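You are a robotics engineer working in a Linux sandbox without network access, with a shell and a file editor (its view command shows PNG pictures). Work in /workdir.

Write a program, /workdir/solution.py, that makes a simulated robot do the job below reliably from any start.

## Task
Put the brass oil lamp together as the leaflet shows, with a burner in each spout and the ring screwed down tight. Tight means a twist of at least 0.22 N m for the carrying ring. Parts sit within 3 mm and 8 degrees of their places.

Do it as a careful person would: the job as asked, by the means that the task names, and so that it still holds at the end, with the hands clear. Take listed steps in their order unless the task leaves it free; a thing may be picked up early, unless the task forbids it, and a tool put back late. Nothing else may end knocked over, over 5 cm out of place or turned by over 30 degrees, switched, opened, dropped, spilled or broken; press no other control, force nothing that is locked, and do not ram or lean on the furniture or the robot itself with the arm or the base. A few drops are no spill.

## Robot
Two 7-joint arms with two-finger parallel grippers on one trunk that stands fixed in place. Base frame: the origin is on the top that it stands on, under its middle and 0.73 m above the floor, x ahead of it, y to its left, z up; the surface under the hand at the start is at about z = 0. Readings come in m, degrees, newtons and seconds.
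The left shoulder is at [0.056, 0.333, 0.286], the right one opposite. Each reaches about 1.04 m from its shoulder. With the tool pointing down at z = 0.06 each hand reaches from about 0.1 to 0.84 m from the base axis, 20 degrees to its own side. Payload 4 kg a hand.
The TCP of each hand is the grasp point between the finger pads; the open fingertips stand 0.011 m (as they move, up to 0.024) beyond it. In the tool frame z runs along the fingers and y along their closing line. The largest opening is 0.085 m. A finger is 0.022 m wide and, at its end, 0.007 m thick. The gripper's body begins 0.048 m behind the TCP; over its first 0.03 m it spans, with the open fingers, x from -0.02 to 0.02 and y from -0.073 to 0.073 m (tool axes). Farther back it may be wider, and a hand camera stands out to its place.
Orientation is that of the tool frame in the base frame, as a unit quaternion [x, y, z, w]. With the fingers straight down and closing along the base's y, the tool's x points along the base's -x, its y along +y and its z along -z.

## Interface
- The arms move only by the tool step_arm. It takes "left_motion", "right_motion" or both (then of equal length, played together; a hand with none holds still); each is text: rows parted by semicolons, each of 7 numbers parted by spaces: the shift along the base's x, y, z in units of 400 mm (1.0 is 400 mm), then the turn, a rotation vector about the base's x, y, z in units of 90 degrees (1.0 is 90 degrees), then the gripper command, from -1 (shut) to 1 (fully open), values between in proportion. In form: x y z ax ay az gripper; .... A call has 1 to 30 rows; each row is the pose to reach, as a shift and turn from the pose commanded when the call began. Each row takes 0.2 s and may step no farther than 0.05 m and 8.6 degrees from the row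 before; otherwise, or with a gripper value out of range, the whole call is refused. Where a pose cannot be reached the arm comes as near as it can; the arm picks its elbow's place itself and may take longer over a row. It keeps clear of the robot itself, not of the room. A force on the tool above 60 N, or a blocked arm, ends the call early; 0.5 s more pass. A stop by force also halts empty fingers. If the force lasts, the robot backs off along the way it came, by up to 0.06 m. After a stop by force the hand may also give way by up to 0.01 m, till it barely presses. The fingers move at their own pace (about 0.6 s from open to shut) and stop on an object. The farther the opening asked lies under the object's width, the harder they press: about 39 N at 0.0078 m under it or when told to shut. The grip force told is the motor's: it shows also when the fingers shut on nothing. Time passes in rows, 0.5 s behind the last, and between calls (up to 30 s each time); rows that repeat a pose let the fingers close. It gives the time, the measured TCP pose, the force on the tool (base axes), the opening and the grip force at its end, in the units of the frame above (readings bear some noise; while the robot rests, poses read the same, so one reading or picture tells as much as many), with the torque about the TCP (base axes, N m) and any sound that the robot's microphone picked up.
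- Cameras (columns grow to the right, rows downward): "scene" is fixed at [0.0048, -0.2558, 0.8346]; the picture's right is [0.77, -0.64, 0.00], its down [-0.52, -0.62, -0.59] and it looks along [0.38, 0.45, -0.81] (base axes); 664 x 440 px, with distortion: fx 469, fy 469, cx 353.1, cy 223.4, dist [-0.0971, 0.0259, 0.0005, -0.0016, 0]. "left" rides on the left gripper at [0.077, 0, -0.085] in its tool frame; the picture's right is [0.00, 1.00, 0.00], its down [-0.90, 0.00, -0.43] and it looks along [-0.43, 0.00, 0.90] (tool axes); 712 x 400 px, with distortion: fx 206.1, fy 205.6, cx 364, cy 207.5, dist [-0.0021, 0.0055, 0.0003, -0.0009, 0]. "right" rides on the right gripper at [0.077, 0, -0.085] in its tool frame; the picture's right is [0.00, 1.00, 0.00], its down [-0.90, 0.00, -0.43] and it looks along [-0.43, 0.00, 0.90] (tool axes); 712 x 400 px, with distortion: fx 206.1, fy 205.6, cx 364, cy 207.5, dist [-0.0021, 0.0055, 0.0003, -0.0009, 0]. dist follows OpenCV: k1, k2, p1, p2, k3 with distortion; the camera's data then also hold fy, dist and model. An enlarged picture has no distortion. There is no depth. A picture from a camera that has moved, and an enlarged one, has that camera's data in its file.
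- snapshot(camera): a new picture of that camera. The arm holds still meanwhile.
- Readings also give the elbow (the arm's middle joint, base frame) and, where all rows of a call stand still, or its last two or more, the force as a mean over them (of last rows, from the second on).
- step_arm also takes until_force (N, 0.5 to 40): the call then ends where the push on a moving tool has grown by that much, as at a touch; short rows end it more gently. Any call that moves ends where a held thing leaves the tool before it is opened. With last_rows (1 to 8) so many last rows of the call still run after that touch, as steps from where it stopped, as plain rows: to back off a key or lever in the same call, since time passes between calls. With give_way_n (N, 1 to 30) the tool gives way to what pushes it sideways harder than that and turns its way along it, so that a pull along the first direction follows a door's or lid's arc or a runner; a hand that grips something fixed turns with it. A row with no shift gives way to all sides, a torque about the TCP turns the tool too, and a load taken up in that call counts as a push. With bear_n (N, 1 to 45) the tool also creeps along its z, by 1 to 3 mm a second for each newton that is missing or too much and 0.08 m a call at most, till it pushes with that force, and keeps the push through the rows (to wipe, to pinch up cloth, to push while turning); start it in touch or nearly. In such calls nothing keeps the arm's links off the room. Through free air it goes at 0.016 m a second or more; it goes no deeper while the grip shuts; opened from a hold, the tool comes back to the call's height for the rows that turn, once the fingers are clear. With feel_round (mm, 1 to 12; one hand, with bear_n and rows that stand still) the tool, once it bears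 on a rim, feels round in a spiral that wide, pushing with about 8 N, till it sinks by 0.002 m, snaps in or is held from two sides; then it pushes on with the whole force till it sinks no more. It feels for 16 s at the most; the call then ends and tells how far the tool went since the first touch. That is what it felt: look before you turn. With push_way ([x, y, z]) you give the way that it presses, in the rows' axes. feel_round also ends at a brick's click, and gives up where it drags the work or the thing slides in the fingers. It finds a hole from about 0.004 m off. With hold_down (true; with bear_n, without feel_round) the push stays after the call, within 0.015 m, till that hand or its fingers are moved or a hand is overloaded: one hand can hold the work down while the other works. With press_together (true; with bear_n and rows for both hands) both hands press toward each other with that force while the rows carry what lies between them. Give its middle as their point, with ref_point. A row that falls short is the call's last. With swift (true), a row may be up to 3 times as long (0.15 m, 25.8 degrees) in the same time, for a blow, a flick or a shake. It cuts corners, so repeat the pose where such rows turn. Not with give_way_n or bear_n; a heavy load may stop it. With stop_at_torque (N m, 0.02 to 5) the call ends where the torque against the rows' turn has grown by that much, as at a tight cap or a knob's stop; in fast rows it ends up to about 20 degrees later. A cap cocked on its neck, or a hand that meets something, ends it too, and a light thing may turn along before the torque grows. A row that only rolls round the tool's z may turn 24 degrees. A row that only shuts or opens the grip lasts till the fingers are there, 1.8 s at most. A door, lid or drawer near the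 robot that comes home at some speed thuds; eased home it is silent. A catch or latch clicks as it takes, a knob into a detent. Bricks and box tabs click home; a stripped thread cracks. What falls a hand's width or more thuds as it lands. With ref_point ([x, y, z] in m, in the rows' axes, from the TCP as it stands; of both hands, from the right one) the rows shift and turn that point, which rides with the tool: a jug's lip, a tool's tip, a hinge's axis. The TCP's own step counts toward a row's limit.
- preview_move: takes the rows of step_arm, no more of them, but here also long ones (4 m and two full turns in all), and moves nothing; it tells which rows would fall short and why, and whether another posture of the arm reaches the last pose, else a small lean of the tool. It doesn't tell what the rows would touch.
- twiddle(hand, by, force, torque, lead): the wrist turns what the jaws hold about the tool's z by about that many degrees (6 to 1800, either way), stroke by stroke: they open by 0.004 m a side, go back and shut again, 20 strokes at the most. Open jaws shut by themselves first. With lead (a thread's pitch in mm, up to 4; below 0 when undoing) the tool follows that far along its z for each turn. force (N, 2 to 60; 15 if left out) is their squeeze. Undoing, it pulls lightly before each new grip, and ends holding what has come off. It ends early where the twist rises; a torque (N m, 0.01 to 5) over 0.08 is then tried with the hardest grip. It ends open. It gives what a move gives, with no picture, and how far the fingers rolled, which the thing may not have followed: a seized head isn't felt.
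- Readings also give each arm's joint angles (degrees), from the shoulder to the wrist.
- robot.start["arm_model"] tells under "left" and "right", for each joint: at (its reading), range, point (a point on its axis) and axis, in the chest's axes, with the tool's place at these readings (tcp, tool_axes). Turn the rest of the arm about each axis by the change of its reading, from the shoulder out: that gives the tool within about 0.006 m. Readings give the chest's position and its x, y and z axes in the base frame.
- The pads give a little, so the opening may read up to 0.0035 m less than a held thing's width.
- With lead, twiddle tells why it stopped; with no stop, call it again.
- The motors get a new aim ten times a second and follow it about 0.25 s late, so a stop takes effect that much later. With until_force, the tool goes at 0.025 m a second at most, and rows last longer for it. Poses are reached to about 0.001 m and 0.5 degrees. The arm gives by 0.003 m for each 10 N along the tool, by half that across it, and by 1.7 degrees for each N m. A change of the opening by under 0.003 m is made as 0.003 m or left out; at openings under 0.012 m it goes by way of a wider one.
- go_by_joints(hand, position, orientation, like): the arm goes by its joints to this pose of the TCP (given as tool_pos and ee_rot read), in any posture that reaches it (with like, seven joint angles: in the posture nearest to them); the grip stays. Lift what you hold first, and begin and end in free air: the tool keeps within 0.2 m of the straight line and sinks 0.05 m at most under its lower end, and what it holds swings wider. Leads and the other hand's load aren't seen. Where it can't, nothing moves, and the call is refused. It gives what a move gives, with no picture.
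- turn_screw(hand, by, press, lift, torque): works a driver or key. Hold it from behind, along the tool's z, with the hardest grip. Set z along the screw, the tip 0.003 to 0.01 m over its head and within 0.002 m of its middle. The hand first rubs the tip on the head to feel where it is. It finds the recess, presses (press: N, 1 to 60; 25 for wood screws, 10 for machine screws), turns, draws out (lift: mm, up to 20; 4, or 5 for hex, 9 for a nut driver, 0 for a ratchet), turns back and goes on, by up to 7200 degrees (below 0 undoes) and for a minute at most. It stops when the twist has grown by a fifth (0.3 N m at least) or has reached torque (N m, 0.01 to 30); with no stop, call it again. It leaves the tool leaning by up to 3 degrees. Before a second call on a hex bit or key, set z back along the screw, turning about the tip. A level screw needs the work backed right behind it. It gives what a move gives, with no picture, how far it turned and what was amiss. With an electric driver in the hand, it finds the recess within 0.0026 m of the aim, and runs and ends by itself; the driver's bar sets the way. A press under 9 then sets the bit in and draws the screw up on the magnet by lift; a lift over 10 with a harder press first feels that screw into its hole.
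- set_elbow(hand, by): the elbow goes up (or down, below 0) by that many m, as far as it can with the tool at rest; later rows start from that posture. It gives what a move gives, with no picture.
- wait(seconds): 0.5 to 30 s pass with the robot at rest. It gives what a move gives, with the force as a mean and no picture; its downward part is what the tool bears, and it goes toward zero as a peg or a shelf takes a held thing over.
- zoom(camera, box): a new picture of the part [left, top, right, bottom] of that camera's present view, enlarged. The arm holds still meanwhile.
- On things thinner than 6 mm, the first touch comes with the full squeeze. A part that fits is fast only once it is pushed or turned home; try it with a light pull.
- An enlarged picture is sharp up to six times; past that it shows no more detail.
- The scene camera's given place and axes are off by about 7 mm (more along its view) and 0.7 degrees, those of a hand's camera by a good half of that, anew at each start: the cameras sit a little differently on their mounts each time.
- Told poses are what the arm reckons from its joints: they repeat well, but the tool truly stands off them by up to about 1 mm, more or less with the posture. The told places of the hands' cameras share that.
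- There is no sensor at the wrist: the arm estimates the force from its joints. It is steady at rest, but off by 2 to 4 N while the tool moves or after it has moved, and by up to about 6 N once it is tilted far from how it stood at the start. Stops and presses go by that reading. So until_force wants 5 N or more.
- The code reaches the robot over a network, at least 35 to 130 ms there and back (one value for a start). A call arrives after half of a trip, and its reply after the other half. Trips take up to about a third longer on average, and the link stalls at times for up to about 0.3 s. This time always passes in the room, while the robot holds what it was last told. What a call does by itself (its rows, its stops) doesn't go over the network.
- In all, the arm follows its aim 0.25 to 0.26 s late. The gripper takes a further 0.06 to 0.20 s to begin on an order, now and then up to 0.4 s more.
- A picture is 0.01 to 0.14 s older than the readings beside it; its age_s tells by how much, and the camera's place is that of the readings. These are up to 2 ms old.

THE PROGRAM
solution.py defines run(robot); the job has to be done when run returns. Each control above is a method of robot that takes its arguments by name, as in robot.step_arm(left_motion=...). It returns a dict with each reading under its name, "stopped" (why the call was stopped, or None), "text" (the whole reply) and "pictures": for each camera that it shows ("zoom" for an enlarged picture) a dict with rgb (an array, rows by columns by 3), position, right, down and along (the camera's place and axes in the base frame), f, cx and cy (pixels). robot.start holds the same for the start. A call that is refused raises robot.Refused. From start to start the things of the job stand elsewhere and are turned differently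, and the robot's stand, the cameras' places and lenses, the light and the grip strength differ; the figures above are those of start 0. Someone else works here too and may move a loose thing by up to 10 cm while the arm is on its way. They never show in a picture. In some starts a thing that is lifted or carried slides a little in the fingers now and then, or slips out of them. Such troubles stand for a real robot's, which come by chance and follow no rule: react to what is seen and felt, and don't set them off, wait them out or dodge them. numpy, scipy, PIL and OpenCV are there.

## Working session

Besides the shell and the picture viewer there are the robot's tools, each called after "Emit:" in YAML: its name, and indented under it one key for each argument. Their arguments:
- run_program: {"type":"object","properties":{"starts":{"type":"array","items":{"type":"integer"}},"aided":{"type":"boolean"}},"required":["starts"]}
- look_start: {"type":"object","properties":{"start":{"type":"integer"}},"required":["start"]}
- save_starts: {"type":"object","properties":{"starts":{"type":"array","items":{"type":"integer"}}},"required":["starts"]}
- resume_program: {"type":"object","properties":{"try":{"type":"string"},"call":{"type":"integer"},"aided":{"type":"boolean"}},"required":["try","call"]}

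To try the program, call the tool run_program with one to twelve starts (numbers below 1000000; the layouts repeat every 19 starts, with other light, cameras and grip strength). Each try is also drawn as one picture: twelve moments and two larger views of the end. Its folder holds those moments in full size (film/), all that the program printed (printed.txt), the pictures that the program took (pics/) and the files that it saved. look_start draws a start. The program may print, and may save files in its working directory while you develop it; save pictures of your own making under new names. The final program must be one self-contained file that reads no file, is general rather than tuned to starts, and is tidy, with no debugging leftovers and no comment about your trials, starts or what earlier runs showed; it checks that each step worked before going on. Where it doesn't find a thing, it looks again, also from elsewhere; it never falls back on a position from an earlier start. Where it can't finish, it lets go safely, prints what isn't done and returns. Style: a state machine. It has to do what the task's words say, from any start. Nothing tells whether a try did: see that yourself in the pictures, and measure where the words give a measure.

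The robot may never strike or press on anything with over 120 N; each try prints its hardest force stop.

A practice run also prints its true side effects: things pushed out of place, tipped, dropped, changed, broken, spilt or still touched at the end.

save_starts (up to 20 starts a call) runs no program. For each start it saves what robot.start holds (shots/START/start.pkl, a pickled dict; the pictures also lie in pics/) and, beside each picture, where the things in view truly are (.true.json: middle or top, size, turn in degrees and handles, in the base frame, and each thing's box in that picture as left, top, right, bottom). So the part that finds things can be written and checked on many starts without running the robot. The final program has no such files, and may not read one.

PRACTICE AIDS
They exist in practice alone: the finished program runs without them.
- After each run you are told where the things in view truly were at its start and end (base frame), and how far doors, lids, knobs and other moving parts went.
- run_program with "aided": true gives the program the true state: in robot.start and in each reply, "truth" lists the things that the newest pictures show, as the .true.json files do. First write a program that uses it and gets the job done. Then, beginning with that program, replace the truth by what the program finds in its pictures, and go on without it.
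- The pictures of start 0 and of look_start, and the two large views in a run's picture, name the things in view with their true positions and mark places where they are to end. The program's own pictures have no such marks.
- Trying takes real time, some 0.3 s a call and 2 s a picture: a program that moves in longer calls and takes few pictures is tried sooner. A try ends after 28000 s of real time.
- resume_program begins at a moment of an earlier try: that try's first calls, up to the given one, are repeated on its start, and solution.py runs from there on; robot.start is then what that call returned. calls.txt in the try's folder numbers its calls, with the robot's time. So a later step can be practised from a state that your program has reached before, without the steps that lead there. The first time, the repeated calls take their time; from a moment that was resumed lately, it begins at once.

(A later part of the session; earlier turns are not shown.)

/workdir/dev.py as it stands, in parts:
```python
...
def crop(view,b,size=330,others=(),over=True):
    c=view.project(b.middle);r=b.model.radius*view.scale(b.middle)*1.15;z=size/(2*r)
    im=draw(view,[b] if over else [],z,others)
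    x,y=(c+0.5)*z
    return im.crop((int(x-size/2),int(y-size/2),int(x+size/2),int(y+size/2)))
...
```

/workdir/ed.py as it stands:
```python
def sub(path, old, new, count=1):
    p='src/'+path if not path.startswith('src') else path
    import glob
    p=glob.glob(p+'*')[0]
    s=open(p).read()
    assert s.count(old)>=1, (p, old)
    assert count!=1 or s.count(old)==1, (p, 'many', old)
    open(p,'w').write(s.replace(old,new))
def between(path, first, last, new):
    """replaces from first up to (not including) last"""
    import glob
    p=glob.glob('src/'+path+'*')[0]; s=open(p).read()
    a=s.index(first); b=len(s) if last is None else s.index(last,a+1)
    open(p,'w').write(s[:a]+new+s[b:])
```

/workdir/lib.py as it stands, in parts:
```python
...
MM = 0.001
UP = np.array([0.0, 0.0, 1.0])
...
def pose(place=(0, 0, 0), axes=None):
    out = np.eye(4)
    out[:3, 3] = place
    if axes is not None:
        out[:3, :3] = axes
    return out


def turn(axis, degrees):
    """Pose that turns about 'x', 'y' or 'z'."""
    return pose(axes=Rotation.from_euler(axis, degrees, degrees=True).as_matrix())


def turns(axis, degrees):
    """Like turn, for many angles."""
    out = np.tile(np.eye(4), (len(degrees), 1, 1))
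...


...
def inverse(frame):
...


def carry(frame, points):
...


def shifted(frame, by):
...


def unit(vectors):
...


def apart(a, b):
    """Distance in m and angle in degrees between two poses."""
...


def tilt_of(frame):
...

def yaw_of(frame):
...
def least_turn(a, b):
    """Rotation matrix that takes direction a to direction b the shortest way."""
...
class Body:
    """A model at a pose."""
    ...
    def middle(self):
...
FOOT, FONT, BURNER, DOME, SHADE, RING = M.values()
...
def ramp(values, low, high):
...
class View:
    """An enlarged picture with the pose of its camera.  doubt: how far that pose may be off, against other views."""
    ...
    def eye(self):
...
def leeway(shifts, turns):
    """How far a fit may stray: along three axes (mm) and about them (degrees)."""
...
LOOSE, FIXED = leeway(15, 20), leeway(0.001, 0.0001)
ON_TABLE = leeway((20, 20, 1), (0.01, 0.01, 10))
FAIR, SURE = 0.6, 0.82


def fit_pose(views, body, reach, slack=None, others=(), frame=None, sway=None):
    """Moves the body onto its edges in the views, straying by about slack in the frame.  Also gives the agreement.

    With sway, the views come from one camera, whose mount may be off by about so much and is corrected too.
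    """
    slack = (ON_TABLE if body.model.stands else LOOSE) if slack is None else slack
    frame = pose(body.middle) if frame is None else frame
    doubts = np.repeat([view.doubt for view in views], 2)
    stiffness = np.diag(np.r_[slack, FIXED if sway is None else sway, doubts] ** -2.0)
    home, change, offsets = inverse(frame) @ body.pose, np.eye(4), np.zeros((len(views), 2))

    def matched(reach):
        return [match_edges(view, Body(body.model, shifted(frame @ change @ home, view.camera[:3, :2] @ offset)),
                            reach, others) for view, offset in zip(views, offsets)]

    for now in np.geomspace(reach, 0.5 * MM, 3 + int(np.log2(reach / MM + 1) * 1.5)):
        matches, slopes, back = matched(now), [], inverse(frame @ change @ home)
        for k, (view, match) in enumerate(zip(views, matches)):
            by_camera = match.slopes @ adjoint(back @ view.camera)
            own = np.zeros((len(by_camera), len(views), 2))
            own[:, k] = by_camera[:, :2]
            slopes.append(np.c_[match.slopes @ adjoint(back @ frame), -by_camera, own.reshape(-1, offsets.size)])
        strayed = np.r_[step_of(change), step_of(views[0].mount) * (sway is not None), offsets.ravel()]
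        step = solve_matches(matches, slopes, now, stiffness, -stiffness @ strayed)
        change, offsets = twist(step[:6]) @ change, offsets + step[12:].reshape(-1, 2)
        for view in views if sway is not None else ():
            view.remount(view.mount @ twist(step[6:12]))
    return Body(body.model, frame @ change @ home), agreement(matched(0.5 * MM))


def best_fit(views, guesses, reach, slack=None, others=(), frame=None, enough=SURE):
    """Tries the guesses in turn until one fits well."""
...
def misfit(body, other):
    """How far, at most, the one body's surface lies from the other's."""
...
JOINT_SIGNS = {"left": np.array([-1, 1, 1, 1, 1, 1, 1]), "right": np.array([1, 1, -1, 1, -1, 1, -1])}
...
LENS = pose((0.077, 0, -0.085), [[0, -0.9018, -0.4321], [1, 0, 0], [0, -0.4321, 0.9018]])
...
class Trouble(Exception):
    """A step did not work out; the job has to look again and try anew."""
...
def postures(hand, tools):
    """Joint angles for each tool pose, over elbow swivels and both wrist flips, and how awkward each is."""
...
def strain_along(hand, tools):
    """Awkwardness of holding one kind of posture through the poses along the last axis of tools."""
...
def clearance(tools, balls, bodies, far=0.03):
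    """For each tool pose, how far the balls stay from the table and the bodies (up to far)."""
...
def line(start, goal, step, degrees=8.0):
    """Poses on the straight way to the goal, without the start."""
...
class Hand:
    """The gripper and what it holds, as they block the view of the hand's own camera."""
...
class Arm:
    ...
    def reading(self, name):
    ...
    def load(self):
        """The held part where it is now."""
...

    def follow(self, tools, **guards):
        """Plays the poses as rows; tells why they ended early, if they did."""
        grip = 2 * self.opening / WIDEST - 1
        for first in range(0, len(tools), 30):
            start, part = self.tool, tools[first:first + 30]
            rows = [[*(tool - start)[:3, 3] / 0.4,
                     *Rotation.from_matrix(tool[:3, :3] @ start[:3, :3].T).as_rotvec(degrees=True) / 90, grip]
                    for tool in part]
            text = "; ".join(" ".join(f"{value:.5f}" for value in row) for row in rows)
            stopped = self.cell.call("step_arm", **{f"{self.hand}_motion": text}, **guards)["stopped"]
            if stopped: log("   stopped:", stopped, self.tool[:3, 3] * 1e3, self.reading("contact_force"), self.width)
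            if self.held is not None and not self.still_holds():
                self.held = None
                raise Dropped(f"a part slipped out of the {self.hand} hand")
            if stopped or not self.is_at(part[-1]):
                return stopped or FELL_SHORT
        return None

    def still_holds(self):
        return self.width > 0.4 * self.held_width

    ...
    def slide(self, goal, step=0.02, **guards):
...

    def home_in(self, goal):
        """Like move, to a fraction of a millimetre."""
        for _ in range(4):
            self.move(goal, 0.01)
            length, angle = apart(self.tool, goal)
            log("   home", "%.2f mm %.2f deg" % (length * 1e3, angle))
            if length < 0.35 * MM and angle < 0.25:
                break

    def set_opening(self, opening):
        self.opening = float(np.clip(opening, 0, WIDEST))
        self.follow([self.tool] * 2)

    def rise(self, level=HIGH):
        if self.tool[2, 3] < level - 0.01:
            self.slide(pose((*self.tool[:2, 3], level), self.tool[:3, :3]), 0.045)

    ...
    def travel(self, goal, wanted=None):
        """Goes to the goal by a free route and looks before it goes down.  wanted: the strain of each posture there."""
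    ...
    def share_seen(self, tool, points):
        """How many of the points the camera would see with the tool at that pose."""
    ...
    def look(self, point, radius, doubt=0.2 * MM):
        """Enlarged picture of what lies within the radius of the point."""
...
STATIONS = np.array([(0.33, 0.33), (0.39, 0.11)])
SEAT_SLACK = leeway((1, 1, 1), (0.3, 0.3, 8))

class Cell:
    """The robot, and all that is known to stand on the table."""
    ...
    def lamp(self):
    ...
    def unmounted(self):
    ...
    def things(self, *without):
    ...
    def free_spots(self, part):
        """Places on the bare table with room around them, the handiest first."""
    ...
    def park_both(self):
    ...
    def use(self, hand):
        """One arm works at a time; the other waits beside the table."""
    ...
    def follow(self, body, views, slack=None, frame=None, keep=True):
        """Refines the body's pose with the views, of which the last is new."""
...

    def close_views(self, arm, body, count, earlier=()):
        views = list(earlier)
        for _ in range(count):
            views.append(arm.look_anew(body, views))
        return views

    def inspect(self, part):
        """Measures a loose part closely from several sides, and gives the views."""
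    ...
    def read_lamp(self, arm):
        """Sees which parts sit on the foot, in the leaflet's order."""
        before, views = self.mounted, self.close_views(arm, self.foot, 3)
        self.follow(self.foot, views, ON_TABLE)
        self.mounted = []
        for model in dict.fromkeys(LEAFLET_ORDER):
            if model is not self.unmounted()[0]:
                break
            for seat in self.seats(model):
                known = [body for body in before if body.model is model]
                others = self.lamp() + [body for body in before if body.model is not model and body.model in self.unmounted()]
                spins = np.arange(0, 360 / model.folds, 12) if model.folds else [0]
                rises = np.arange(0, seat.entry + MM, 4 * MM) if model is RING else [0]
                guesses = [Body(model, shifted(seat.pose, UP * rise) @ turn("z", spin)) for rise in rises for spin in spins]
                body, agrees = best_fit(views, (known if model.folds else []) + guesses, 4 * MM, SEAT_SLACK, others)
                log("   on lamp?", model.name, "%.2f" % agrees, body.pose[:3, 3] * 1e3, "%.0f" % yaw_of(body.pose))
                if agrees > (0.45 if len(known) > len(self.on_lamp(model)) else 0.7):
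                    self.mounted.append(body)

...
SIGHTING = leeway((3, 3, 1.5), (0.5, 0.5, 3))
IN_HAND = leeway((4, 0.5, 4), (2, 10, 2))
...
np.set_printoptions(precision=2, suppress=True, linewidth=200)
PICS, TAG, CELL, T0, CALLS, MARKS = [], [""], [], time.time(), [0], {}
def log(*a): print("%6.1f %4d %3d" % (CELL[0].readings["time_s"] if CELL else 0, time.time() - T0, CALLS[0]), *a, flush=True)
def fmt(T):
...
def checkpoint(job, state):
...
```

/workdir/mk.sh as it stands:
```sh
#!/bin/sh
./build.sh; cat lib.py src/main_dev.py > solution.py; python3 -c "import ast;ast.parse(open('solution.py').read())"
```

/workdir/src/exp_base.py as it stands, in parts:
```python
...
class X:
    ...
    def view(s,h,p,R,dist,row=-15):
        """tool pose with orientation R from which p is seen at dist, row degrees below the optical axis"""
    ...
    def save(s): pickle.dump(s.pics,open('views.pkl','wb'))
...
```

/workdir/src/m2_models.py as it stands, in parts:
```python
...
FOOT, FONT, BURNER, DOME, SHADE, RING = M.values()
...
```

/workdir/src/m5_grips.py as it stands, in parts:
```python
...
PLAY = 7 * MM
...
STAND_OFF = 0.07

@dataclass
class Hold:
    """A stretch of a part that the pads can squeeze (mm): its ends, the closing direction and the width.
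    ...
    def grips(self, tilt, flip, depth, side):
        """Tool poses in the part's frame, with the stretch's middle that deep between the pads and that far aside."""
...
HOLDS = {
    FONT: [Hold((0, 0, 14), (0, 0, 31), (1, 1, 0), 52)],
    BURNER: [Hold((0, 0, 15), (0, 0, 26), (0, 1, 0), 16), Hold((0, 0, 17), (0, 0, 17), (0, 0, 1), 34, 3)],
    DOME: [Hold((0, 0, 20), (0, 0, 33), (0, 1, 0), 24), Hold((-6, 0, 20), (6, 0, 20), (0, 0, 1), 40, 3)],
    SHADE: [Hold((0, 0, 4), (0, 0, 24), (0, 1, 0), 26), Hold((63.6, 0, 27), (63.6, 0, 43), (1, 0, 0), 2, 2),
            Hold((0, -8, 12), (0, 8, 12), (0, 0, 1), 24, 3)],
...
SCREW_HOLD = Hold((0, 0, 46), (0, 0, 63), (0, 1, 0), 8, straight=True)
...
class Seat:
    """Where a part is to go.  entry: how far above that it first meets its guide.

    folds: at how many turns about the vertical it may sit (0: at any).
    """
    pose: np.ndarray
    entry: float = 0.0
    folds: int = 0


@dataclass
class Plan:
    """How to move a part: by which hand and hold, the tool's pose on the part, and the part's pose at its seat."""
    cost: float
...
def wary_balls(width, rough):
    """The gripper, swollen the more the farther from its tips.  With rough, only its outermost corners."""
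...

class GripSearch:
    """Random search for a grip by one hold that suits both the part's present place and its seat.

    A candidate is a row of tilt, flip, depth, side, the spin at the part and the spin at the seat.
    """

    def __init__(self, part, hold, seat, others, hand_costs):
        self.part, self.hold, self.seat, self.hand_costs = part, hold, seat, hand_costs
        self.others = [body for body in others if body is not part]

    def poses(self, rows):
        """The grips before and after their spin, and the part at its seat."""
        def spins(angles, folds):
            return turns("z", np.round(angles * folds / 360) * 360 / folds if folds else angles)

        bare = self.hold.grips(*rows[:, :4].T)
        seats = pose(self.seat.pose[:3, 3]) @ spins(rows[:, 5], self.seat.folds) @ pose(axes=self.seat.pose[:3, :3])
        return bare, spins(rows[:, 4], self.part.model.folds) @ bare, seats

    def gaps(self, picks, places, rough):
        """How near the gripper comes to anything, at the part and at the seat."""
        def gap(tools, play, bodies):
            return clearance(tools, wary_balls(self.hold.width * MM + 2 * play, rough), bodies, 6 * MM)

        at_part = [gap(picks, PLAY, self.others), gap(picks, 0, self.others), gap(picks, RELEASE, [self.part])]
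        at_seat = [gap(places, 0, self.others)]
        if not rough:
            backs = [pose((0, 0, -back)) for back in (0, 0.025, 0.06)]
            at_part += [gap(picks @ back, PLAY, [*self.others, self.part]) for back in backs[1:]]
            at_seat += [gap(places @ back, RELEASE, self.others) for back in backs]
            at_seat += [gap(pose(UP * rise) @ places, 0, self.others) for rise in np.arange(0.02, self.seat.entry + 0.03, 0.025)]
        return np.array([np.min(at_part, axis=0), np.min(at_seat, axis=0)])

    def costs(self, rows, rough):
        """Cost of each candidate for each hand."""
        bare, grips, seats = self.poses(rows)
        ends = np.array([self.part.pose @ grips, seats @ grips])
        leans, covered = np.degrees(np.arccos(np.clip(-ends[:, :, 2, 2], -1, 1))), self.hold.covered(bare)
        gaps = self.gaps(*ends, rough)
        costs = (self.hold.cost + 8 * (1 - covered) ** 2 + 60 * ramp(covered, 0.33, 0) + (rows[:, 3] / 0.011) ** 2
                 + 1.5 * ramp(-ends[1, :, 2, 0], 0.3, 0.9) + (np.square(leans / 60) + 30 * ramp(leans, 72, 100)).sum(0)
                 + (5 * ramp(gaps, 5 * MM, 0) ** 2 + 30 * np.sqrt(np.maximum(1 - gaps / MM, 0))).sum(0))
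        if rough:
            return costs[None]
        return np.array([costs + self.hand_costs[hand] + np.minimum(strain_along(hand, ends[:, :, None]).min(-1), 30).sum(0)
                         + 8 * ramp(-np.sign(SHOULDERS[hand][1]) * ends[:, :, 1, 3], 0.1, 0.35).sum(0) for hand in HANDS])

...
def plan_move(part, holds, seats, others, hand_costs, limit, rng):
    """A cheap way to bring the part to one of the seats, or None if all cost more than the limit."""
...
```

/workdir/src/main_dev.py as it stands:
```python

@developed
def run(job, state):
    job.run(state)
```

```bash
cd /workdir; cut -c1-700 runs/020_start0/log.txt | sed 's/stopped in row/row/; s/the force on the tool changed by as much as was asked; the commanded pose now lies on the row.s line, as far along as the tool got/TOUCH/' | grep -v '^[a-z]*_[a-z_ ]*:'
```

```text
resumed 019_start0 146.4 146.5
 146.5   80  84 == AIM
 160.7   99  88   travel left 44 1 [-14.   62.8 -94.8  71.5  43.9  87.9  54.1] None
 165.2  106  93    follow foot 0.87 0.89 [-0.83  0.14 -0.07] 0.3 deg
 165.2  106  93       at frame [-0.93  0.58 -0.07] mm [-0.23 -0.05 -0.11] deg
 165.2  107  94    in hand font 0.96 [ 0.33 -0.07  0.58] mm [0.15 0.58 0.03] deg 0.0506
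 165.2  107  94 == INSERT
 167.6  110  95    home 0.80 mm 0.31 deg
 169.0  111  96    home 0.63 mm 0.61 deg
 170.4  113  97    home 0.55 mm 0.28 deg
 171.8  114  98    home 0.62 mm 0.28 deg
 173.2  116  99    stopped: row 5 (left hand): TOUCH [398.8 145.6 254.2] [-0.1  0.2 -3.7] 0.0499
 173.2  116  99    lower 100.0 -> 122.7 [ 1.58 -0.17] [-0.1  0.2 -3.7] [-0.02 -0.19 -0.02]
 182.6  128 100    felt 42.34851734159113 [0.36 0.35] time_s: 182.6
left joints allow a turn about the tool's z of: [150.0, -300.0]
the left tool went since the first touch: [-0.0014, 0.0004, -0.0803]
chest position: [0.0, 0.0002, 0.2858]
chest axes: [[1.0, 0.0, 0.0], [0.0
 185.2  132 101    lower 4.0 -> 4.2 [0.26 0.25] [ 0.3  0.2 -3.3] [-0.09  0.13  0.23]
 187.4  134 102    stopped: row 8 (left hand): TOUCH [397.8 146.1 132.5] [ 0.8  0.4 -3.4] 0.0499
 187.4  134 102    lower -4.0 -> 1.0 [0.58 0.33] [ 0.8  0.4 -3.4] [-0.11  0.17  0.09]
 187.4  134 102 == RELEASE
 192.3  140 106    seated font 0.94 [ 0.43 -0.44  0.4 ] 0.2 deg
 192.3  140 106 == CHOOSE
 197.5  143 109   travel left 10 5 [ 35.4  53.9 -61.8  94.1  67.3  85.   34.8] None
 202.2  147 113   travel left 10 4 [ 37.3  61.1 -45.7  61.9  46.3  96.4  10.6] None
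 202.2  149 114 inspect burner [np.float64(0.81), np.float64(0.8)] [340.   -59.95  22.44] 0.2
 209.7  154 117   travel left 15 5 [ 17.3  46.9 -37.   89.1   8.1  68.3 -52.7] None
 209.7  155 118 inspect burner [np.float64(0.84)] [339.82 -60.28  22.62] 0.0
 209.7  155 118 == PLAN
 209.7  157 118    grip burner 16 cost 0.3 left gap [4.39 4.41] [  0.   0.   6.   0. 362. 213.] cover 0.84
 209.7  157 118 plan burner True left 0.3 [458.01 161.12 123.45] 0
 209.7  157 118 == PICK
 218.6  162 122   travel left 14 5 [ 25.1  45.5 -49.3  94.4  39.2  58.8  -9.6] None
 218.6  163 123    follow burner 0.99 0.89 [-0.18 -0.15 -0.22] 4.4 deg
 220.7  165 125    follow burner 0.96 0.90 [-0.03  0.13 -0.01] 0.6 deg
 224.2  166 127    at grip [-0.09 -0.48  0.52] mm [-0.16  0.19  0.07] deg [ 0.3 -0.3  0.4]
 225.6  168 128    shut 0.0154 38.6 [ 0.8 -0.3  0.7] [-0.09 -0.48  0.32] mm [-0.16  0.19  0.07] deg
 228.1  172 130    in hand burner 0.84 [-0.43 -0.24 -0.17] mm [-0.53 -0.33  0.02] deg 0.0154
 228.1  172 130 == AIM
 235.8  181 133   travel left 23 4 [ -7.4  11.2 -29.4 118.1   7.8  52.7 -78.4] None
 240.3  188 138    follow font 0.92 0.89 [ 0.22 -0.94  0.46] 0.6 deg
 240.3  188 138       at frame [ 0.23 -0.77  0.08] mm [-0.52  0.18  0.06] deg
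 240.3  189 139    in hand burner 0.83 [-2.22  0.95  1.49] mm [-2.46  3.65 -0.77] deg 0.0154
 240.3  189 139 == INSERT
 242.7  191 140    home 0.18 mm 0.21 deg
 245.2  194 141    stopped: row 9 (left hand): TOUCH [461.3 163.1 162.5] [-1.1 -0.3  0. ] 0.0154
 245.2  194 141    lower -4.0 -> -1.9 [0.79 0.03] [-1.1 -0.3  0. ] [-0.03  0.    0.16]
 246.4  196 142    lower -4.0 -> -1.8 [ 0.94 -0.47] [-2.8 -0.9  1.7] [-0.08  0.06  0.11]
 246.4  196 142 == RELEASE
 251.3  200 146    seated burner 0.95 [-0.39  0.11 -0.06] 0.1 deg
 251.3  200 146 == CHOOSE
 255.3  203 149   travel left 5 4 [  28.    35.1  -30.9  104.    23.8   47.6 -100.5] None
 262.1  209 153   travel left 19 5 [ 27.9  53.2 -54.8  92.7  45.7  85.6  -6.2] None
 262.1  210 154 inspect burner [np.float64(0.9)] [386.81  27.7   16.14] 0.4
 262.1  210 154 == PLAN
 262.1  211 154    grip burner 16 cost 0.9 left gap [4.39 4.1 ] [ 13.   0.   5.   6. 256.  31.] cover 0.81
 262.1  211 154 plan burner True left 0.9 [415.38  77.3  123.45] 0
 262.1  211 154 == PICK
 273.2  218 158   travel left 26 5 [  40.9   40.   -13.9   90.8   19.    61.8 -153.7] None
 273.2  219 159    follow burner 0.99 0.93 [ 0.16 -0.35 -0.06] 3.7 deg
 275.3  221 161    follow burner 1.00 0.93 [-0.   -0.01  0.02] 1.9 deg
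 278.8  223 163    at grip [ 0.2  -0.24  0.06] mm [0.14 0.09 0.35] deg [ 1.5 -0.8  1.2]
 280.1  224 164    shut 0.0157 39.2 [ 1.7 -0.8  1.5] [ 0.15 -0.13 -0.16] mm [0.14 0.09 0.35] deg
 282.7  227 166    in hand burner 0.96 [-2.63  0.47  1.37] mm [-1.03  4.16 -1.05] deg 0.0157
 282.7  227 166 == AIM
 288.3  233 169   travel left 11 2 [ 29.2  42.8 -25.3  67.9  26.8  73.9 -90. ] None
 292.8  240 174    follow font 0.88 0.83 [ 0.36  0.07 -0.14] 0.3 deg
 292.8  240 174       at frame [ 0.57  0.09 -0.43] mm [ 0.28 -0.04  0.19] deg
 292.8  242 175    in hand burner 0.95 [0.63 0.17 0.47] mm [ 0.6  -0.55 -0.19] deg 0.0157
 292.8  242 175 == INSERT
 295.3  243 176    home 0.54 mm 0.25 deg
 296.7  245 177    home 0.57 mm 0.25 deg
 298.1  246 178    home 0.55 mm 0.40 deg
 299.4  248 179    home 0.79 mm 0.34 deg
 301.3  250 180    stopped: row 6 (left hand): TOUCH [421.2  80.5 173.4] [-1.1 -1.7  1.3] 0.0157
 301.3  250 180    lower -4.0 -> 7.1 [2.23 0.21] [-1.1 -1.7  1.3] [ 0.24 -0.09  0.03]
 318.8  276 181    felt -4.2180569656355 [ 4.29 -0.05] time_s: 318.8
left joints allow a turn about the tool's z of: [310.0, -160.0]
the left tool went since the first touch: [0.0016, 0.0001, -0.002]
chest position: [0.0, 0.0002, 0.2858]
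chest axes: [[1.0, 0.0, 0.0001], [0.0,
 319.6  278 182    lower -4.0 -> -4.2 [4.59 0.05] [-2.7 -1.   8.9] [-0.1  -0.15  0.04]
 319.6  278 182 == RELEASE
 324.8  284 186    seated burner 0.27 [ 1.17  0.15 -0.22] 0.0 deg
 324.8  284 186 TROUBLE the burner does not sit right
 324.8  284 186 == RECOVER
```

```bash
cd /workdir; python3 - <<'E'
from ed import *
sub('m3','''    doubts = np.repeat([view.doubt for view in views], 2)
''','''    doubts = np.ravel([(view.doubt, view.doubt, SWELL) for view in views])
''')
sub('m3','np.eye(4), np.zeros((len(views), 2))','np.eye(4), np.zeros((len(views), 3))')
sub('m3','view.camera[:3, :2] @ offset))','view.camera[:3, :2] @ offset[:2]))')
sub('m3','''            own = np.zeros((len(by_camera), len(views), 2))
            own[:, k] = by_camera[:, :2]
''','''            own = np.zeros((len(by_camera), len(views), 3))
            own[:, k] = np.c_[by_camera[:, :2], match.outline * match.scale]
''')
sub('m3','offsets + step[12:].reshape(-1, 2)','offsets + step[12:].reshape(-1, 3) * (1, 1, 0)')
sub('m3','FAIR, SURE = 0.6, 0.82','FAIR, SURE = 0.6, 0.82\nSWELL = 0.2 * MM')
E
./mk.sh; cat > t1.py <<'E'
from dev import *
import lib
V=load('020_start0');ims=[]
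for k,v in enumerate(V):
    if v['held'] and v['held'][0]=='burner' and (v['name']=='PICK' or V[k+1]['name']!='AIM'):
        w=View(v,v['mount'],v['cast'],0.01*MM);w.blockers=[Hand(v['tool'],v['width'])]
        b=Body(BURNER,v['held'][1]);pinch=v['tool']@pose((0,0,0.012))
        if v['name']=='PICK': rel=inverse(v['tool'])@b.pose
        b=Body(BURNER,v['tool']@rel);ims.append(crop(w,b,400))
        for sw,sl in((1e-6,IN_HAND),(0.2*MM,IN_HAND),(0.2*MM,leeway((0.7,0.5,3),(1,2,1)))):
            lib.SWELL=sw;s,a=fit_pose([w],b,3*MM,sl,frame=pinch)
            print(v['name'],sw,'%.2f'%a,fmt(inverse(pinch)@s.pose@inverse(b.pose)@pinch),'tip',(s.pose-b.pose)[:3,3]@v['tool'][:3,:3]*1e3)
Image.fromarray(np.hstack([np.array(i) for i in ims])).save('/tmp/a.png')
E
python3 t1.py
```

```text
PICK 1e-06 0.84 [-0.42 -0.24 -0.19] mm [-0.54 -0.35  0.02] deg tip [-0.59  0.02 -0.19]
PICK 0.0002 0.85 [-0.62 -0.22  0.1 ] mm [-0.51 -0.35  0.04] deg tip [-0.79  0.02  0.1 ]
PICK 0.0002 0.84 [-0.17 -0.22 -0.5 ] mm [-0.39 -0.45 -0.  ] deg tip [-0.39 -0.03 -0.51]
AIM 1e-06 0.87 [-2.7   0.84  1.34] mm [-2.43  3.52 -0.58] deg tip [-1.    2.    1.27]
AIM 0.0002 0.82 [-1.83  0.82  0.15] mm [-2.36  3.48 -0.24] deg tip [-0.15  1.95  0.09]
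AIM 0.0002 0.73 [-0.23  1.02 -1.66] mm [-0.35  1.42  0.01] deg tip [ 0.46  1.19 -1.67]
PICK 1e-06 0.95 [-2.61  0.45  1.33] mm [-1.29  4.26 -1.05] deg tip [-0.53  1.26  2.05]
PICK 0.0002 0.94 [-2.2   0.49  0.79] mm [-0.73  4.27 -0.97] deg tip [-0.12  1.01  1.53]
PICK 0.0002 0.87 [-0.02  0.58 -0.71] mm [-0.06  0.34 -0.22] deg tip [ 0.15  0.66 -0.64]
AIM 1e-06 0.94 [-1.9   0.61  1.74] mm [-0.67  3.46 -1.17] deg tip [-0.22  1.14  2.34]
AIM 0.0002 0.95 [-1.08  0.61  0.74] mm [-0.45  3.27 -0.99] deg tip [0.51 1.   1.32]
AIM 0.0002 0.91 [0.03 0.68 0.14] mm [-0.24  0.85 -0.27] deg tip [0.44 0.85 0.3 ]
```

View /tmp/a.png

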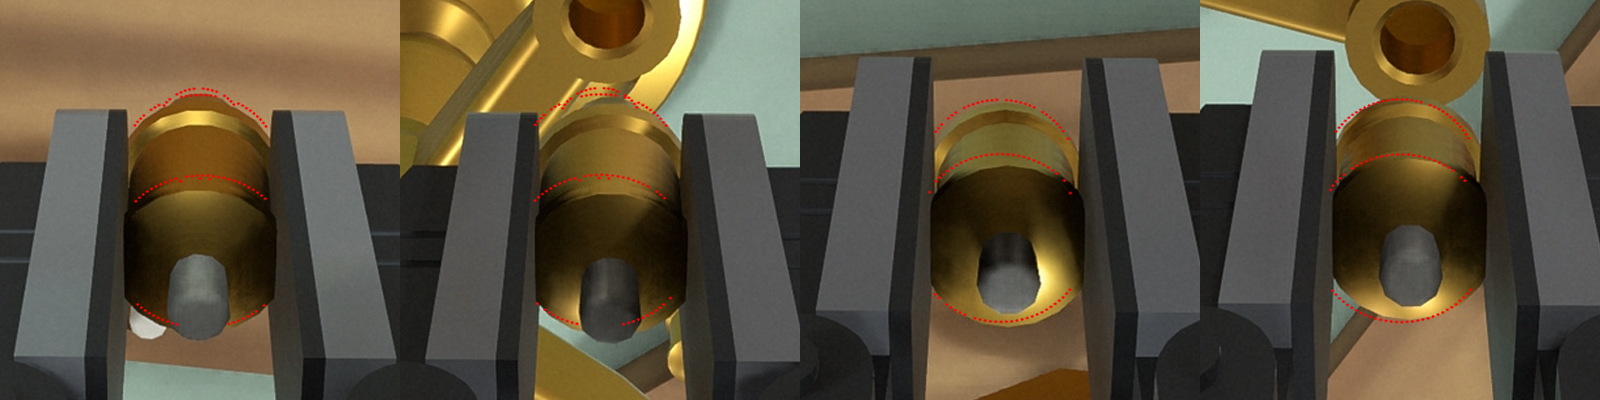

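```bash
cd /workdir; python3 - <<'E'
from ed import *
# ---- grips
between('m5','class GripSearch:','class GripSearch:' if False else '    """Random search for a grip','''def gap(tools, width, bodies, rough=False):
    """How near the gripper comes to anything at this opening."""
    return clearance(tools, wary_balls(width, rough), bodies, 6 * MM)


def gap_at_seat(tools, width, entry, bodies):
    """The same on the way down to a seat and, opened, on the way back."""
    return np.min([gap(tools @ pose((0, 0, -back)), width + 2 * RELEASE, bodies) for back in (0, 0.025, 0.06)]
                  + [gap(pose(UP * rise) @ tools, width, bodies) for rise in np.arange(0, entry + 0.03, 0.022)], axis=0)


def gap_cost(gaps):
    return 5 * ramp(gaps, 5 * MM, 0) ** 2 + 30 * np.sqrt(np.maximum(1 - gaps / MM, 0))


class GripSearch:
''')
between('m5','    def gaps(self','    def costs','''    def gaps(self, picks, places, rough):
        """How near the gripper comes to anything, at the part and at the seat."""
        width = self.hold.width * MM
        at_part = [gap(picks, width + 2 * PLAY, self.others, rough), gap(picks, width, self.others, rough),
                   gap(picks, width + 2 * RELEASE, [self.part], rough)]
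        if rough:
            return np.array([np.min(at_part, axis=0), gap(places, width, self.others, rough)])
        at_part += [gap(picks @ pose((0, 0, -back)), width + 2 * PLAY, [*self.others, self.part]) for back in (0.025, 0.06)]
        return np.array([np.min(at_part, axis=0), gap_at_seat(places, width, self.seat.entry, self.others)])

''')
sub('m5','''                 + (5 * ramp(gaps, 5 * MM, 0) ** 2 + 30 * np.sqrt(np.maximum(1 - gaps / MM, 0))).sum(0))''','''                 + gap_cost(gaps).sum(0))''')
sub('m5','''        def spins(angles, folds):
            return turns("z", np.round(angles * folds / 360) * 360 / folds if folds else angles)

        bare = self.hold.grips(*rows[:, :4].T)
        seats = pose(self.seat.pose[:3, 3]) @ spins(rows[:, 5], self.seat.folds) @ pose(axes=self.seat.pose[:3, :3])
        return bare, spins(rows[:, 4], self.part.model.folds) @ bare, seats
''','''        bare = self.hold.grips(*rows[:, :4].T)
        return bare, spins(rows[:, 4], self.part.model.folds) @ bare, self.seat.spun(rows[:, 5])
''')
sub('m5','''    folds: int = 0

''','''    folds: int = 0

    def spun(self, angles):
        return pose(self.pose[:3, 3]) @ spins(angles, self.folds) @ pose(axes=self.pose[:3, :3])

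''')
sub('m5','''@dataclass
class Seat:''','''def spins(angles, folds):
    """Turns about z by the nearest angles at which a thing with so many folds repeats."""
    return turns("z", np.round(angles * folds / 360) * 360 / folds if folds else angles)


@dataclass
class Seat:''')
open('src/m5_grips.py','a').write('''

def best_seat(arm, seats, others, wrist=None):
    """The seat and spin that suit the part as it is held, the strain of each posture there, and the cost.

    wrist: the angle that the last joint should be near.
    """
    options = []
    for seat in seats:
        poses = seat.spun(np.arange(0, 360, 360 / (seat.folds or 48)))
        tools = poses @ inverse(arm.held.pose)
        strain = strain_along(arm.hand, np.stack([pose(UP * (seat.entry + 0.03)) @ tools, tools], 1))
        joints = postures(arm.hand, tools)[0]
        if wrist is not None:
            strain = strain + np.abs(joints[..., 6] * JOINT_SIGNS[arm.hand][6] - wrist) / 15
        costs = (strain + np.abs(joints - arm.reading("joint angles"))[..., 3:].sum(-1) / 250).min(1)
        costs += gap_cost(gap_at_seat(tools, max(arm.held_width, 0), seat.entry, others))
        k = costs.argmin()
        options.append((Seat(poses[k], seat.entry, seat.folds), strain[k], costs[k]))
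    return min(options, key=lambda option: option[2], default=(None, None, np.inf))
''')
# ---- arm
sub('m4','return self.width > 0.4 * self.held_width','return self.width > 0.5 * self.held_width - 2 * MM')
between('m4','    def home_in','    def set_opening','''    def home_in(self, goal):
        """Like move, and once more if that leaves it off by over half a millimetre."""
        self.move(goal, 0.01)
        if apart(self.tool, goal)[0] > 0.5 * MM:
            self.move(goal)

    def back_out(self, distance):
        start = self.tool
        self.follow([start @ pose((0, 0, -distance * share)) for share in (0.05, 0.13, 0.27, 0.47, 0.7, 0.9, 1, 1, 1, 1)])

    @property
    def wrist(self):
        """The last joint's angle about the tool's z."""
        return self.reading("joint angles")[6] * JOINT_SIGNS[self.hand][6]

''')
# ---- cell
between('m6','    def follow(self','    def close_views','''    def refit(self, body, views, slack, frame=None):
        """How the body has to be moved to match the views, of which the last is new."""
        others = self.things(body)
        seen, agrees = fit_pose(views[-1:], body, 3 * MM, np.minimum(slack, leeway(2, 3)), others, frame)
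        if agrees < FAIR:
            log("   lost", body.model.name, agrees)
            raise Trouble(f"the {body.model.name} is not where it was")
        new, both = fit_pose(views, seen, 2 * MM, slack, others, frame)
        log("   refit", body.model.name, "%.2f %.2f" % (agrees, both), (new.middle - body.middle) * 1e3, "%.1f deg" % apart(new.pose, body.pose)[1])
        return new.pose @ inverse(body.pose)

    def follow_lamp(self, body, views, spot):
        """Shifts and turns the lamp so that this body of it matches the views best at the spot; gives that change."""
        change = self.refit(body, views, SIGHTING, pose(spot))
        change = pose(carry(change, spot)) @ turn("z", yaw_of(change) * bool(body.model.folds)) @ pose(-spot)
        log("      lamp", (carry(change, spot) - spot) * 1e3, "%.1f deg" % yaw_of(change))
        for moved in self.lamp():
            moved.pose = change @ moved.pose
        return change

''')
sub('m6','SEAT_SLACK = ','SIGHTING = leeway((3, 3, 1.5), (0.5, 0.5, 5))\nSEAT_SLACK = ')
sub('m6','self.follow(self.foot, views, ON_TABLE)','self.follow_lamp(self.foot, views, self.foot.middle)')
E
cat > src/m7_job.py <<'E'


# ---------------------------------------------------------------- the job

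TOUCH = 7.0
HOVER = 0.025
MOST_TROUBLES = 14
FIRM, SLIPPED = leeway((0.6, 0.8, 0.6), (0.4, 1.0, 0.4)), leeway((3, 0.8, 3), (1, 8, 1))
RING_OPENING = 0.056
WRIST_RANGE = 160


class State(Enum):
    CLEAR, SURVEY, CHOOSE, PLAN, PICK, AIM, INSERT, RELEASE, TAKE_RING, SCREW, CHECK, RECOVER, SET_DOWN, GIVE_UP, DONE = range(15)


class Job:
    """The state machine.  Each state is the method of its name, which gives the next state or raises Trouble."""

    def __init__(self, robot):
        self.cell = Cell(robot)
        self.arm = self.part = self.move = None
        self.views = []
        self.onto_lamp = self.lamp_touched = self.tight = False
        self.troubles, self.tries = [], 0

    def run(self, state=State.CLEAR):
        while state is not State.DONE:
            TAG[0] = state.name; log("==", state.name); checkpoint(self, state)
            try:
                state = getattr(self, state.name.lower())()
            except (Trouble, self.cell.robot.Refused) as trouble:
                log("TROUBLE", trouble)
                self.troubles.append(f"{state.name.lower()}: {trouble}")
                state = State.RECOVER if len(self.troubles) < MOST_TROUBLES else State.GIVE_UP
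                if STOP: return

    @property
    def holding(self):
        return self.arm is not None and self.arm.held is not None

    @property
    def screwing(self):
        return self.onto_lamp and self.part.model is RING

    # ---- finding the next part and a way to move it

    def clear(self):
        self.cell.park_both()
        return State.SURVEY

    def survey(self):
        self.cell.survey(self.lamp_touched)
        return State.AIM if self.holding else State.CHOOSE

    def choose(self):
        """Takes the leaflet's next step; of the burners, the one that lies most awkwardly."""
        if not self.cell.unmounted():
            return State.CHECK if self.tight else State.TAKE_RING
        model = self.cell.unmounted()[0]
        parts = [body for body in self.cell.loose if body.model is model]
        if not parts:
            raise Trouble(f"no {model.name} is to be seen")
        self.part = max(parts, key=lambda body: tilt_of(body.pose) + 60 * len(self.troubles) * self.cell.rng.random())
        self.views = self.cell.inspect(self.part)
        return State.PLAN

    def table_seats(self, upright):
        """Free places on the table for the part, standing or lying as it lay."""
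        part = self.part
        lying = np.eye(4) if upright else shifted(part.pose, -np.r_[part.middle[:2], part.lowest])
        return [Seat(shifted(lying, spot)) for spot in self.cell.free_spots(part)]

    def plan(self):
        """Straight onto the lamp if one grip serves; otherwise to a free spot first, upright if possible."""
        cell, part = self.cell, self.part
        hand_costs = {hand: 0 if arm is cell.active else 1.5 for hand, arm in cell.arms.items()}
        ways = [([SCREW_HOLD] if part.model is RING else HOLDS[part.model], cell.seats(part.model)),
                (HOLDS[part.model], self.table_seats(True)), (HOLDS[part.model], self.table_seats(False))]
        self.move, limit = None, 24
        for k, (holds, seats) in enumerate(ways):
            move = plan_move(part, holds, seats, cell.obstacles(), hand_costs, limit - 8 * bool(self.move), cell.rng)
            if move:
                self.move, self.onto_lamp, limit = move, k == 0, move.cost
                if limit < 13:
                    break
        if self.move is None:
            raise Trouble(f"no way to grip the {part.model.name}")
        log("plan", part.model.name, self.onto_lamp, self.move.hand, "%.1f" % self.move.cost, self.move.seat.pose[:3, 3] * 1e3, round(tilt_of(self.move.seat.pose)))
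        return State.PICK

    # ---- moving it

    def pick(self):
        cell, part, hold = self.cell, self.part, self.move.hold
        arm = self.arm = cell.use(self.move.hand)
        arm.set_opening(hold.width * MM + 2 * PLAY)

        def behind(distance):
            return part.pose @ self.move.grip @ pose((0, 0, -distance))

        planned = Body(part.model, part.pose)
        arm.travel(behind(STAND_OFF), strain_along(arm.hand, np.array([behind(STAND_OFF), behind(0)])))
        for nearer in (0.03, 0.012):
            self.views.append(arm.look(part.middle, part.model.radius + 0.008))
            cell.follow_part(part, self.views)
            if misfit(part, planned) > 3 * MM:
                return State.PLAN
            arm.move(behind(nearer))
        stopped = arm.follow([*line(arm.tool, behind(0), 2.5 * MM), behind(0)], until_force=TOUCH)
        log("   at grip", fmt(inverse(behind(0)) @ arm.tool), arm.reading("contact_force"))
        if not stopped:
            arm.set_opening(0)
        log("   shut", arm.width, arm.reading("gripper_force"), arm.reading("contact_force"), fmt(inverse(behind(0)) @ arm.tool))
        if stopped or not -5 * MM < arm.width - hold.width * MM < 2 * MM:
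            raise Trouble(f"the fingers did not get round the {part.model.name}")
        cell.loose.remove(part)
        arm.held, arm.held_width, self.tries = Body(part.model, inverse(self.move.grip)), arm.width, 0
        start = arm.tool
        arm.follow([shifted(start, UP * rise * MM) for rise in (2, 5, 10, 18, 30, 45, 55, 60, 60, 60)])
        return State.AIM if self.see_load() else State.SET_DOWN

    def see_load(self):
        """Measures how the part sits between the fingers; tells whether it could be made out."""
        arm, rng = self.arm, self.cell.rng
        load, tool = arm.load, arm.tool
        view = arm.look(load.middle, load.model.radius + 0.008, 0.01 * MM)
        view.blockers.pop()
        pinch = tool @ pose((0, 0, 0.012))
        seen, agrees = fit_pose([view], load, 2 * MM, FIRM, frame=pinch)
        if agrees < 0.75:
            slips = [pose(rng.normal(size=3) * (4 * MM, 0, 4 * MM) * spread) @ turn("y", rng.normal() * 15 * spread)
                     for spread in np.linspace(0, 1.5, 30)]
            guesses = [Body(load.model, pinch @ slip @ inverse(pinch) @ load.pose) for slip in slips]
            slid, better = best_fit([view], guesses, 3 * MM, SLIPPED, frame=pinch)
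            log("   slip?", "%.2f %.2f" % (agrees, better))
            if better > agrees + 0.12:
                seen, agrees = slid, better
        log("   in hand", load.model.name, "%.2f" % agrees, fmt(inverse(pinch) @ seen.pose @ inverse(load.pose) @ pinch), arm.width)
        if agrees > 0.5:
            arm.held.pose = inverse(tool) @ seen.pose
        return agrees > 0.5

    def tool_above_seat(self, height):
        return shifted(self.move.seat.pose @ inverse(self.arm.held.pose), UP * height)

    def height(self):
        """How high the held part is above its seat."""
        return self.arm.load.pose[2, 3] - self.move.seat.pose[2, 3]

    def sighting_poses(self, hover, feature):
        """Poses beside the hover pose from which the camera sees the feature past the load, in the order to visit."""
        arm, spot = self.arm, feature.mean(0)
        offsets = np.array([(x, y, z) for x in np.linspace(-0.1, 0.1, 9) for y in np.linspace(-0.1, 0.1, 9) for z in (0, 0.03)])
        stands = np.array([shifted(hover, offset) for offset in offsets])
        ways = unit((stands @ LENS)[:, :3, 3] - spot)
        costs = (10 * np.array([1 - arm.share_seen(stand, feature) for stand in stands]) + 20 * np.linalg.norm(offsets, axis=1)
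                 + np.minimum(strain_along(arm.hand, stands[:, None]).min(1), 30) - 2 * np.linalg.norm(ways[:, :2], axis=1))
        balls, obstacles, chosen = arm.balls(), arm.obstacles(), [hover]
        least = min(clearance(hover[None], balls, obstacles)[0] - 2 * MM, 0.012)
        for _ in range(2):
            k = next(k for k in np.argsort(costs) if clearance(line(chosen[0], stands[k], 0.01), balls, obstacles).min() > least)
            chosen.insert(0, stands[k])
            costs += 6 * ramp(ways @ ways[k], 0.75, 1)
        return chosen

    def aim(self):
        """Carries the part above its seat, and measures the lamp and the part from there."""
        cell, arm = self.cell, self.cell.use(self.arm.hand)
        self.tries += 1
        seats = cell.seats(self.part.model) if self.onto_lamp else self.table_seats(tilt_of(self.move.seat.pose) < 0.01)
        seat, wanted, cost = best_seat(arm, seats, cell.obstacles(), -130 if self.screwing else None)
        log("   seat cost %.1f" % cost, seat.pose[:3, 3] * 1e3)
        if cost > 22 or self.tries > 3 or (self.onto_lamp and self.part.model is not cell.unmounted()[0]):
            return State.SET_DOWN
        self.move.seat = seat
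        hover = self.tool_above_seat(seat.entry + HOVER)
        if self.onto_lamp:
            target, views = cell.mounted[0] if self.part.model is BURNER else cell.foot, []
            mouth = seat.pose[:3, 3] + UP * seat.entry
            feature = carry(target.pose, target.model.sparse)
            feature = feature[np.linalg.norm(feature - mouth, axis=1) < 0.018]
            for stand in self.sighting_poses(hover, mouth + (feature - mouth) * 1.5 + UP * 2 * MM):
                arm.move(stand) if views else arm.travel(stand, wanted)
                views.append(arm.look(mouth - UP * 0.02, 0.06))
            seat.pose = cell.follow_lamp(target, views, mouth) @ seat.pose
        else:
            arm.travel(hover, wanted)
        if not self.see_load():
            return State.SET_DOWN
        length, angle = apart(hover, self.tool_above_seat(seat.entry + HOVER))
        return State.INSERT if length < 8 * MM and angle < 6 else State.AIM

    def lower(self, height, step):
        """Goes straight down until the part is that high above its seat or touches."""
        if self.height() > height + MM:
            self.arm.slide(shifted(self.arm.tool, UP * (height - self.height())), step, until_force=TOUCH)
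            log("   lower", "%.1f -> %.1f" % (height * 1e3, self.height() * 1e3), (self.arm.load.pose - self.move.seat.pose)[:2, 3] * 1e3, self.arm.reading("contact_force"), self.arm.reading("ft_torque"))

    def feel_way(self):
        self.arm.follow([self.arm.tool] * 2, bear_n=8, feel_round=4, push_way=[0, 0, -1])
        log("   felt", self.height() * 1e3, (self.arm.load.pose - self.move.seat.pose)[:2, 3] * 1e3, [l for l in self.cell.readings["text"].split("\n") if "went" in l or "feel" in l])

    def insert(self):
        """Lowers the part to its seat; where it catches on the rod, it feels its way."""
        arm, model, entry = self.arm, self.part.model, self.move.seat.entry
        self.lamp_touched |= self.onto_lamp
        arm.home_in(self.tool_above_seat(entry + 4 * MM))
        if self.screwing:
            return self.start_thread()
        on_rod = self.onto_lamp and model is not BURNER
        for height, step in ((entry - 0.022, 2 * MM), (4 * MM, 4 * MM))[:2 * on_rod]:
            for _ in range(3):
                self.lower(height, step)
                if self.height() < height + 2.5 * MM:
                    break
                self.feel_way()
        self.lower(-5 * MM, 1.5 * MM)
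        if self.height() > 3 * MM:
            raise Trouble(f"the {model.name} stuck above its seat")
        return State.RELEASE

    def let_go(self):
        arm = self.arm
        self.part.pose, arm.held = arm.load.pose, None
        arm.set_opening(arm.width + 2 * RELEASE)
        arm.back_out(0.06)

    def release(self):
        cell, arm, part = self.cell, self.arm, self.part
        self.let_go()
        part.pose = self.move.seat.pose
        if not self.onto_lamp:
            cell.loose.append(part)
            return State.CHOOSE
        cell.mounted.append(part)
        view = arm.look(part.middle, max(part.model.radius + 0.008, 0.05))
        if part.model is BURNER:
            cell.follow_lamp(cell.mounted[0], [view], cell.mounted[0].middle)
        seen, agrees = fit_pose([view], part, 3 * MM, SEAT_SLACK, cell.things(part))
        log("   seated", part.model.name, "%.2f" % agrees, (seen.pose - part.pose)[:3, 3] * 1e3, "%.1f deg" % apart(seen.pose, part.pose)[1])
        if agrees < 0.5 or apart(seen.pose, part.pose)[0] > 2.5 * MM:
            raise Trouble(f"the {part.model.name} does not sit right")
        part.pose = part.pose @ turn("z", yaw_of(inverse(part.pose) @ seen.pose) * bool(part.model.folds))
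        return State.CHOOSE

    # ---- the ring

    def start_thread(self):
        arm = self.arm
        self.lower(-2 * MM, 1 * MM)
        return State.SCREW

    def take_ring(self):
        return State.DONE

    def screw(self):
        return State.DONE

    def check(self):
        return State.DONE

    # ---- when something went wrong

    def recover(self):
        """Draws the hand at work back from the table."""
        arm = self.cell.active
        if arm is not None and arm.held is None and arm.tool[2, 3] < 0.3:
            arm.set_opening(max(arm.width + 2 * RELEASE, arm.opening) if arm.opening == 0 else arm.opening)
            arm.back_out(0.05)
        if arm is not None:
            arm.rise()
        return State.SET_DOWN if self.holding and self.tries > 3 else State.SURVEY if arm else State.CLEAR

    def set_down(self):
        """Lays the held part on the table again."""
        arm = self.cell.use(self.arm.hand)
        self.move.seat, wanted, _ = best_seat(arm, self.table_seats(False) + self.table_seats(True), self.cell.obstacles())
        arm.travel(self.tool_above_seat(0.04), wanted)
        self.lower(-0.03, 2 * MM)
        self.let_go()
        raise Trouble(f"the {self.part.model.name} had to be put down")

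    def give_up(self):
        return State.DONE
E
python3 - <<'E'
from ed import *
sub('m6','    def follow_lamp(','''    def follow_part(self, part, views):
        change = self.refit(part, views, LOOSE)
        if not part.model.folds:
            axes = least_turn(part.pose[:3, 2], change[:3, :3] @ part.pose[:3, 2])
            change = pose(carry(change, part.middle), axes) @ pose(-part.middle)
        part.pose = change @ part.pose

    def follow_lamp(''')
sub('m9','PICS, TAG','STOP = True\nPICS, TAG')
sub('m4','log("   stopped:", stopped,','log("   stopped:", "touch" if "as much as was asked" in stopped else stopped,')
E
./mk.sh; echo "020_start0 146 CHOOSE" > resume.txt; head -3 runs/020_start0/calls.txt; tail -2 runs/020_start0/calls.txt
```

```text
1 1.3 s step_arm
2 2.2 s step_arm
3 8.8 s step_arm
185 324.8 s step_arm
186 324.8 s zoom
```

Emit:
resume_program:
  try: "020_start0"
  call: 146
  aided: true

```text
start 0: the program ran to its end; ended at 465 s after 141 calls; force stops 0; side effects: none; picture: runs/021_start0/film.png
truly, at the start (base frame, m): lamp foot middle [0.395, 0.141, 0.111], turned -68.0 degrees; lamp font middle [0.315, 0.383, 0.039], turned -50.0 degrees; wick burner middle [0.387, 0.028, 0.017], turned -94.0 degrees; wick burner middle [0.167, -0.033, 0.017], turned 49.0 degrees; wick burner middle [0.34, -0.008, 0.023], turned -90.0 degrees; wick burner middle [0.34, -0.06, 0.023], turned -90.0 degrees; font dome middle [0.503, 0.41, 0.036], turned 105.0 degrees; shade holder middle [0.395, -0.09, 0.04], turned 93.0 degrees; carrying ring middle [0.301, -0.157, 0.013], turned 84.0 degrees; burner board middle [0.385, -0.06, 0.013], turned -90.0 degrees; pegged board middle [0.385, 0.36, 0.013], turned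 -90.0 degrees; lamp leaflet middle [0.606, 0.15, 0.133], turned -90.0 degrees
truly, at the end (base frame, m): lamp foot middle [0.395, 0.141, 0.111], turned -68.0 degrees; lamp font middle [0.395, 0.141, 0.123], turned 18.0 degrees; wick burner middle [0.416, 0.078, 0.141], turned -43.0 degrees; wick burner middle [0.333, 0.121, 0.141], turned 124.0 degrees; wick burner middle [0.376, 0.204, 0.141], turned -3.0 degrees; wick burner middle [0.458, 0.161, 0.141], turned 37.0 degrees; font dome middle [0.395, 0.14, 0.166], turned 83.0 degrees; shade holder middle [0.395, -0.09, 0.04], turned 93.0 degrees; carrying ring middle [0.301, -0.157, 0.013], turned 83.0 degrees
end t=464 mounted=6 tight=False troubles=['choose: no free route for the right arm']
```

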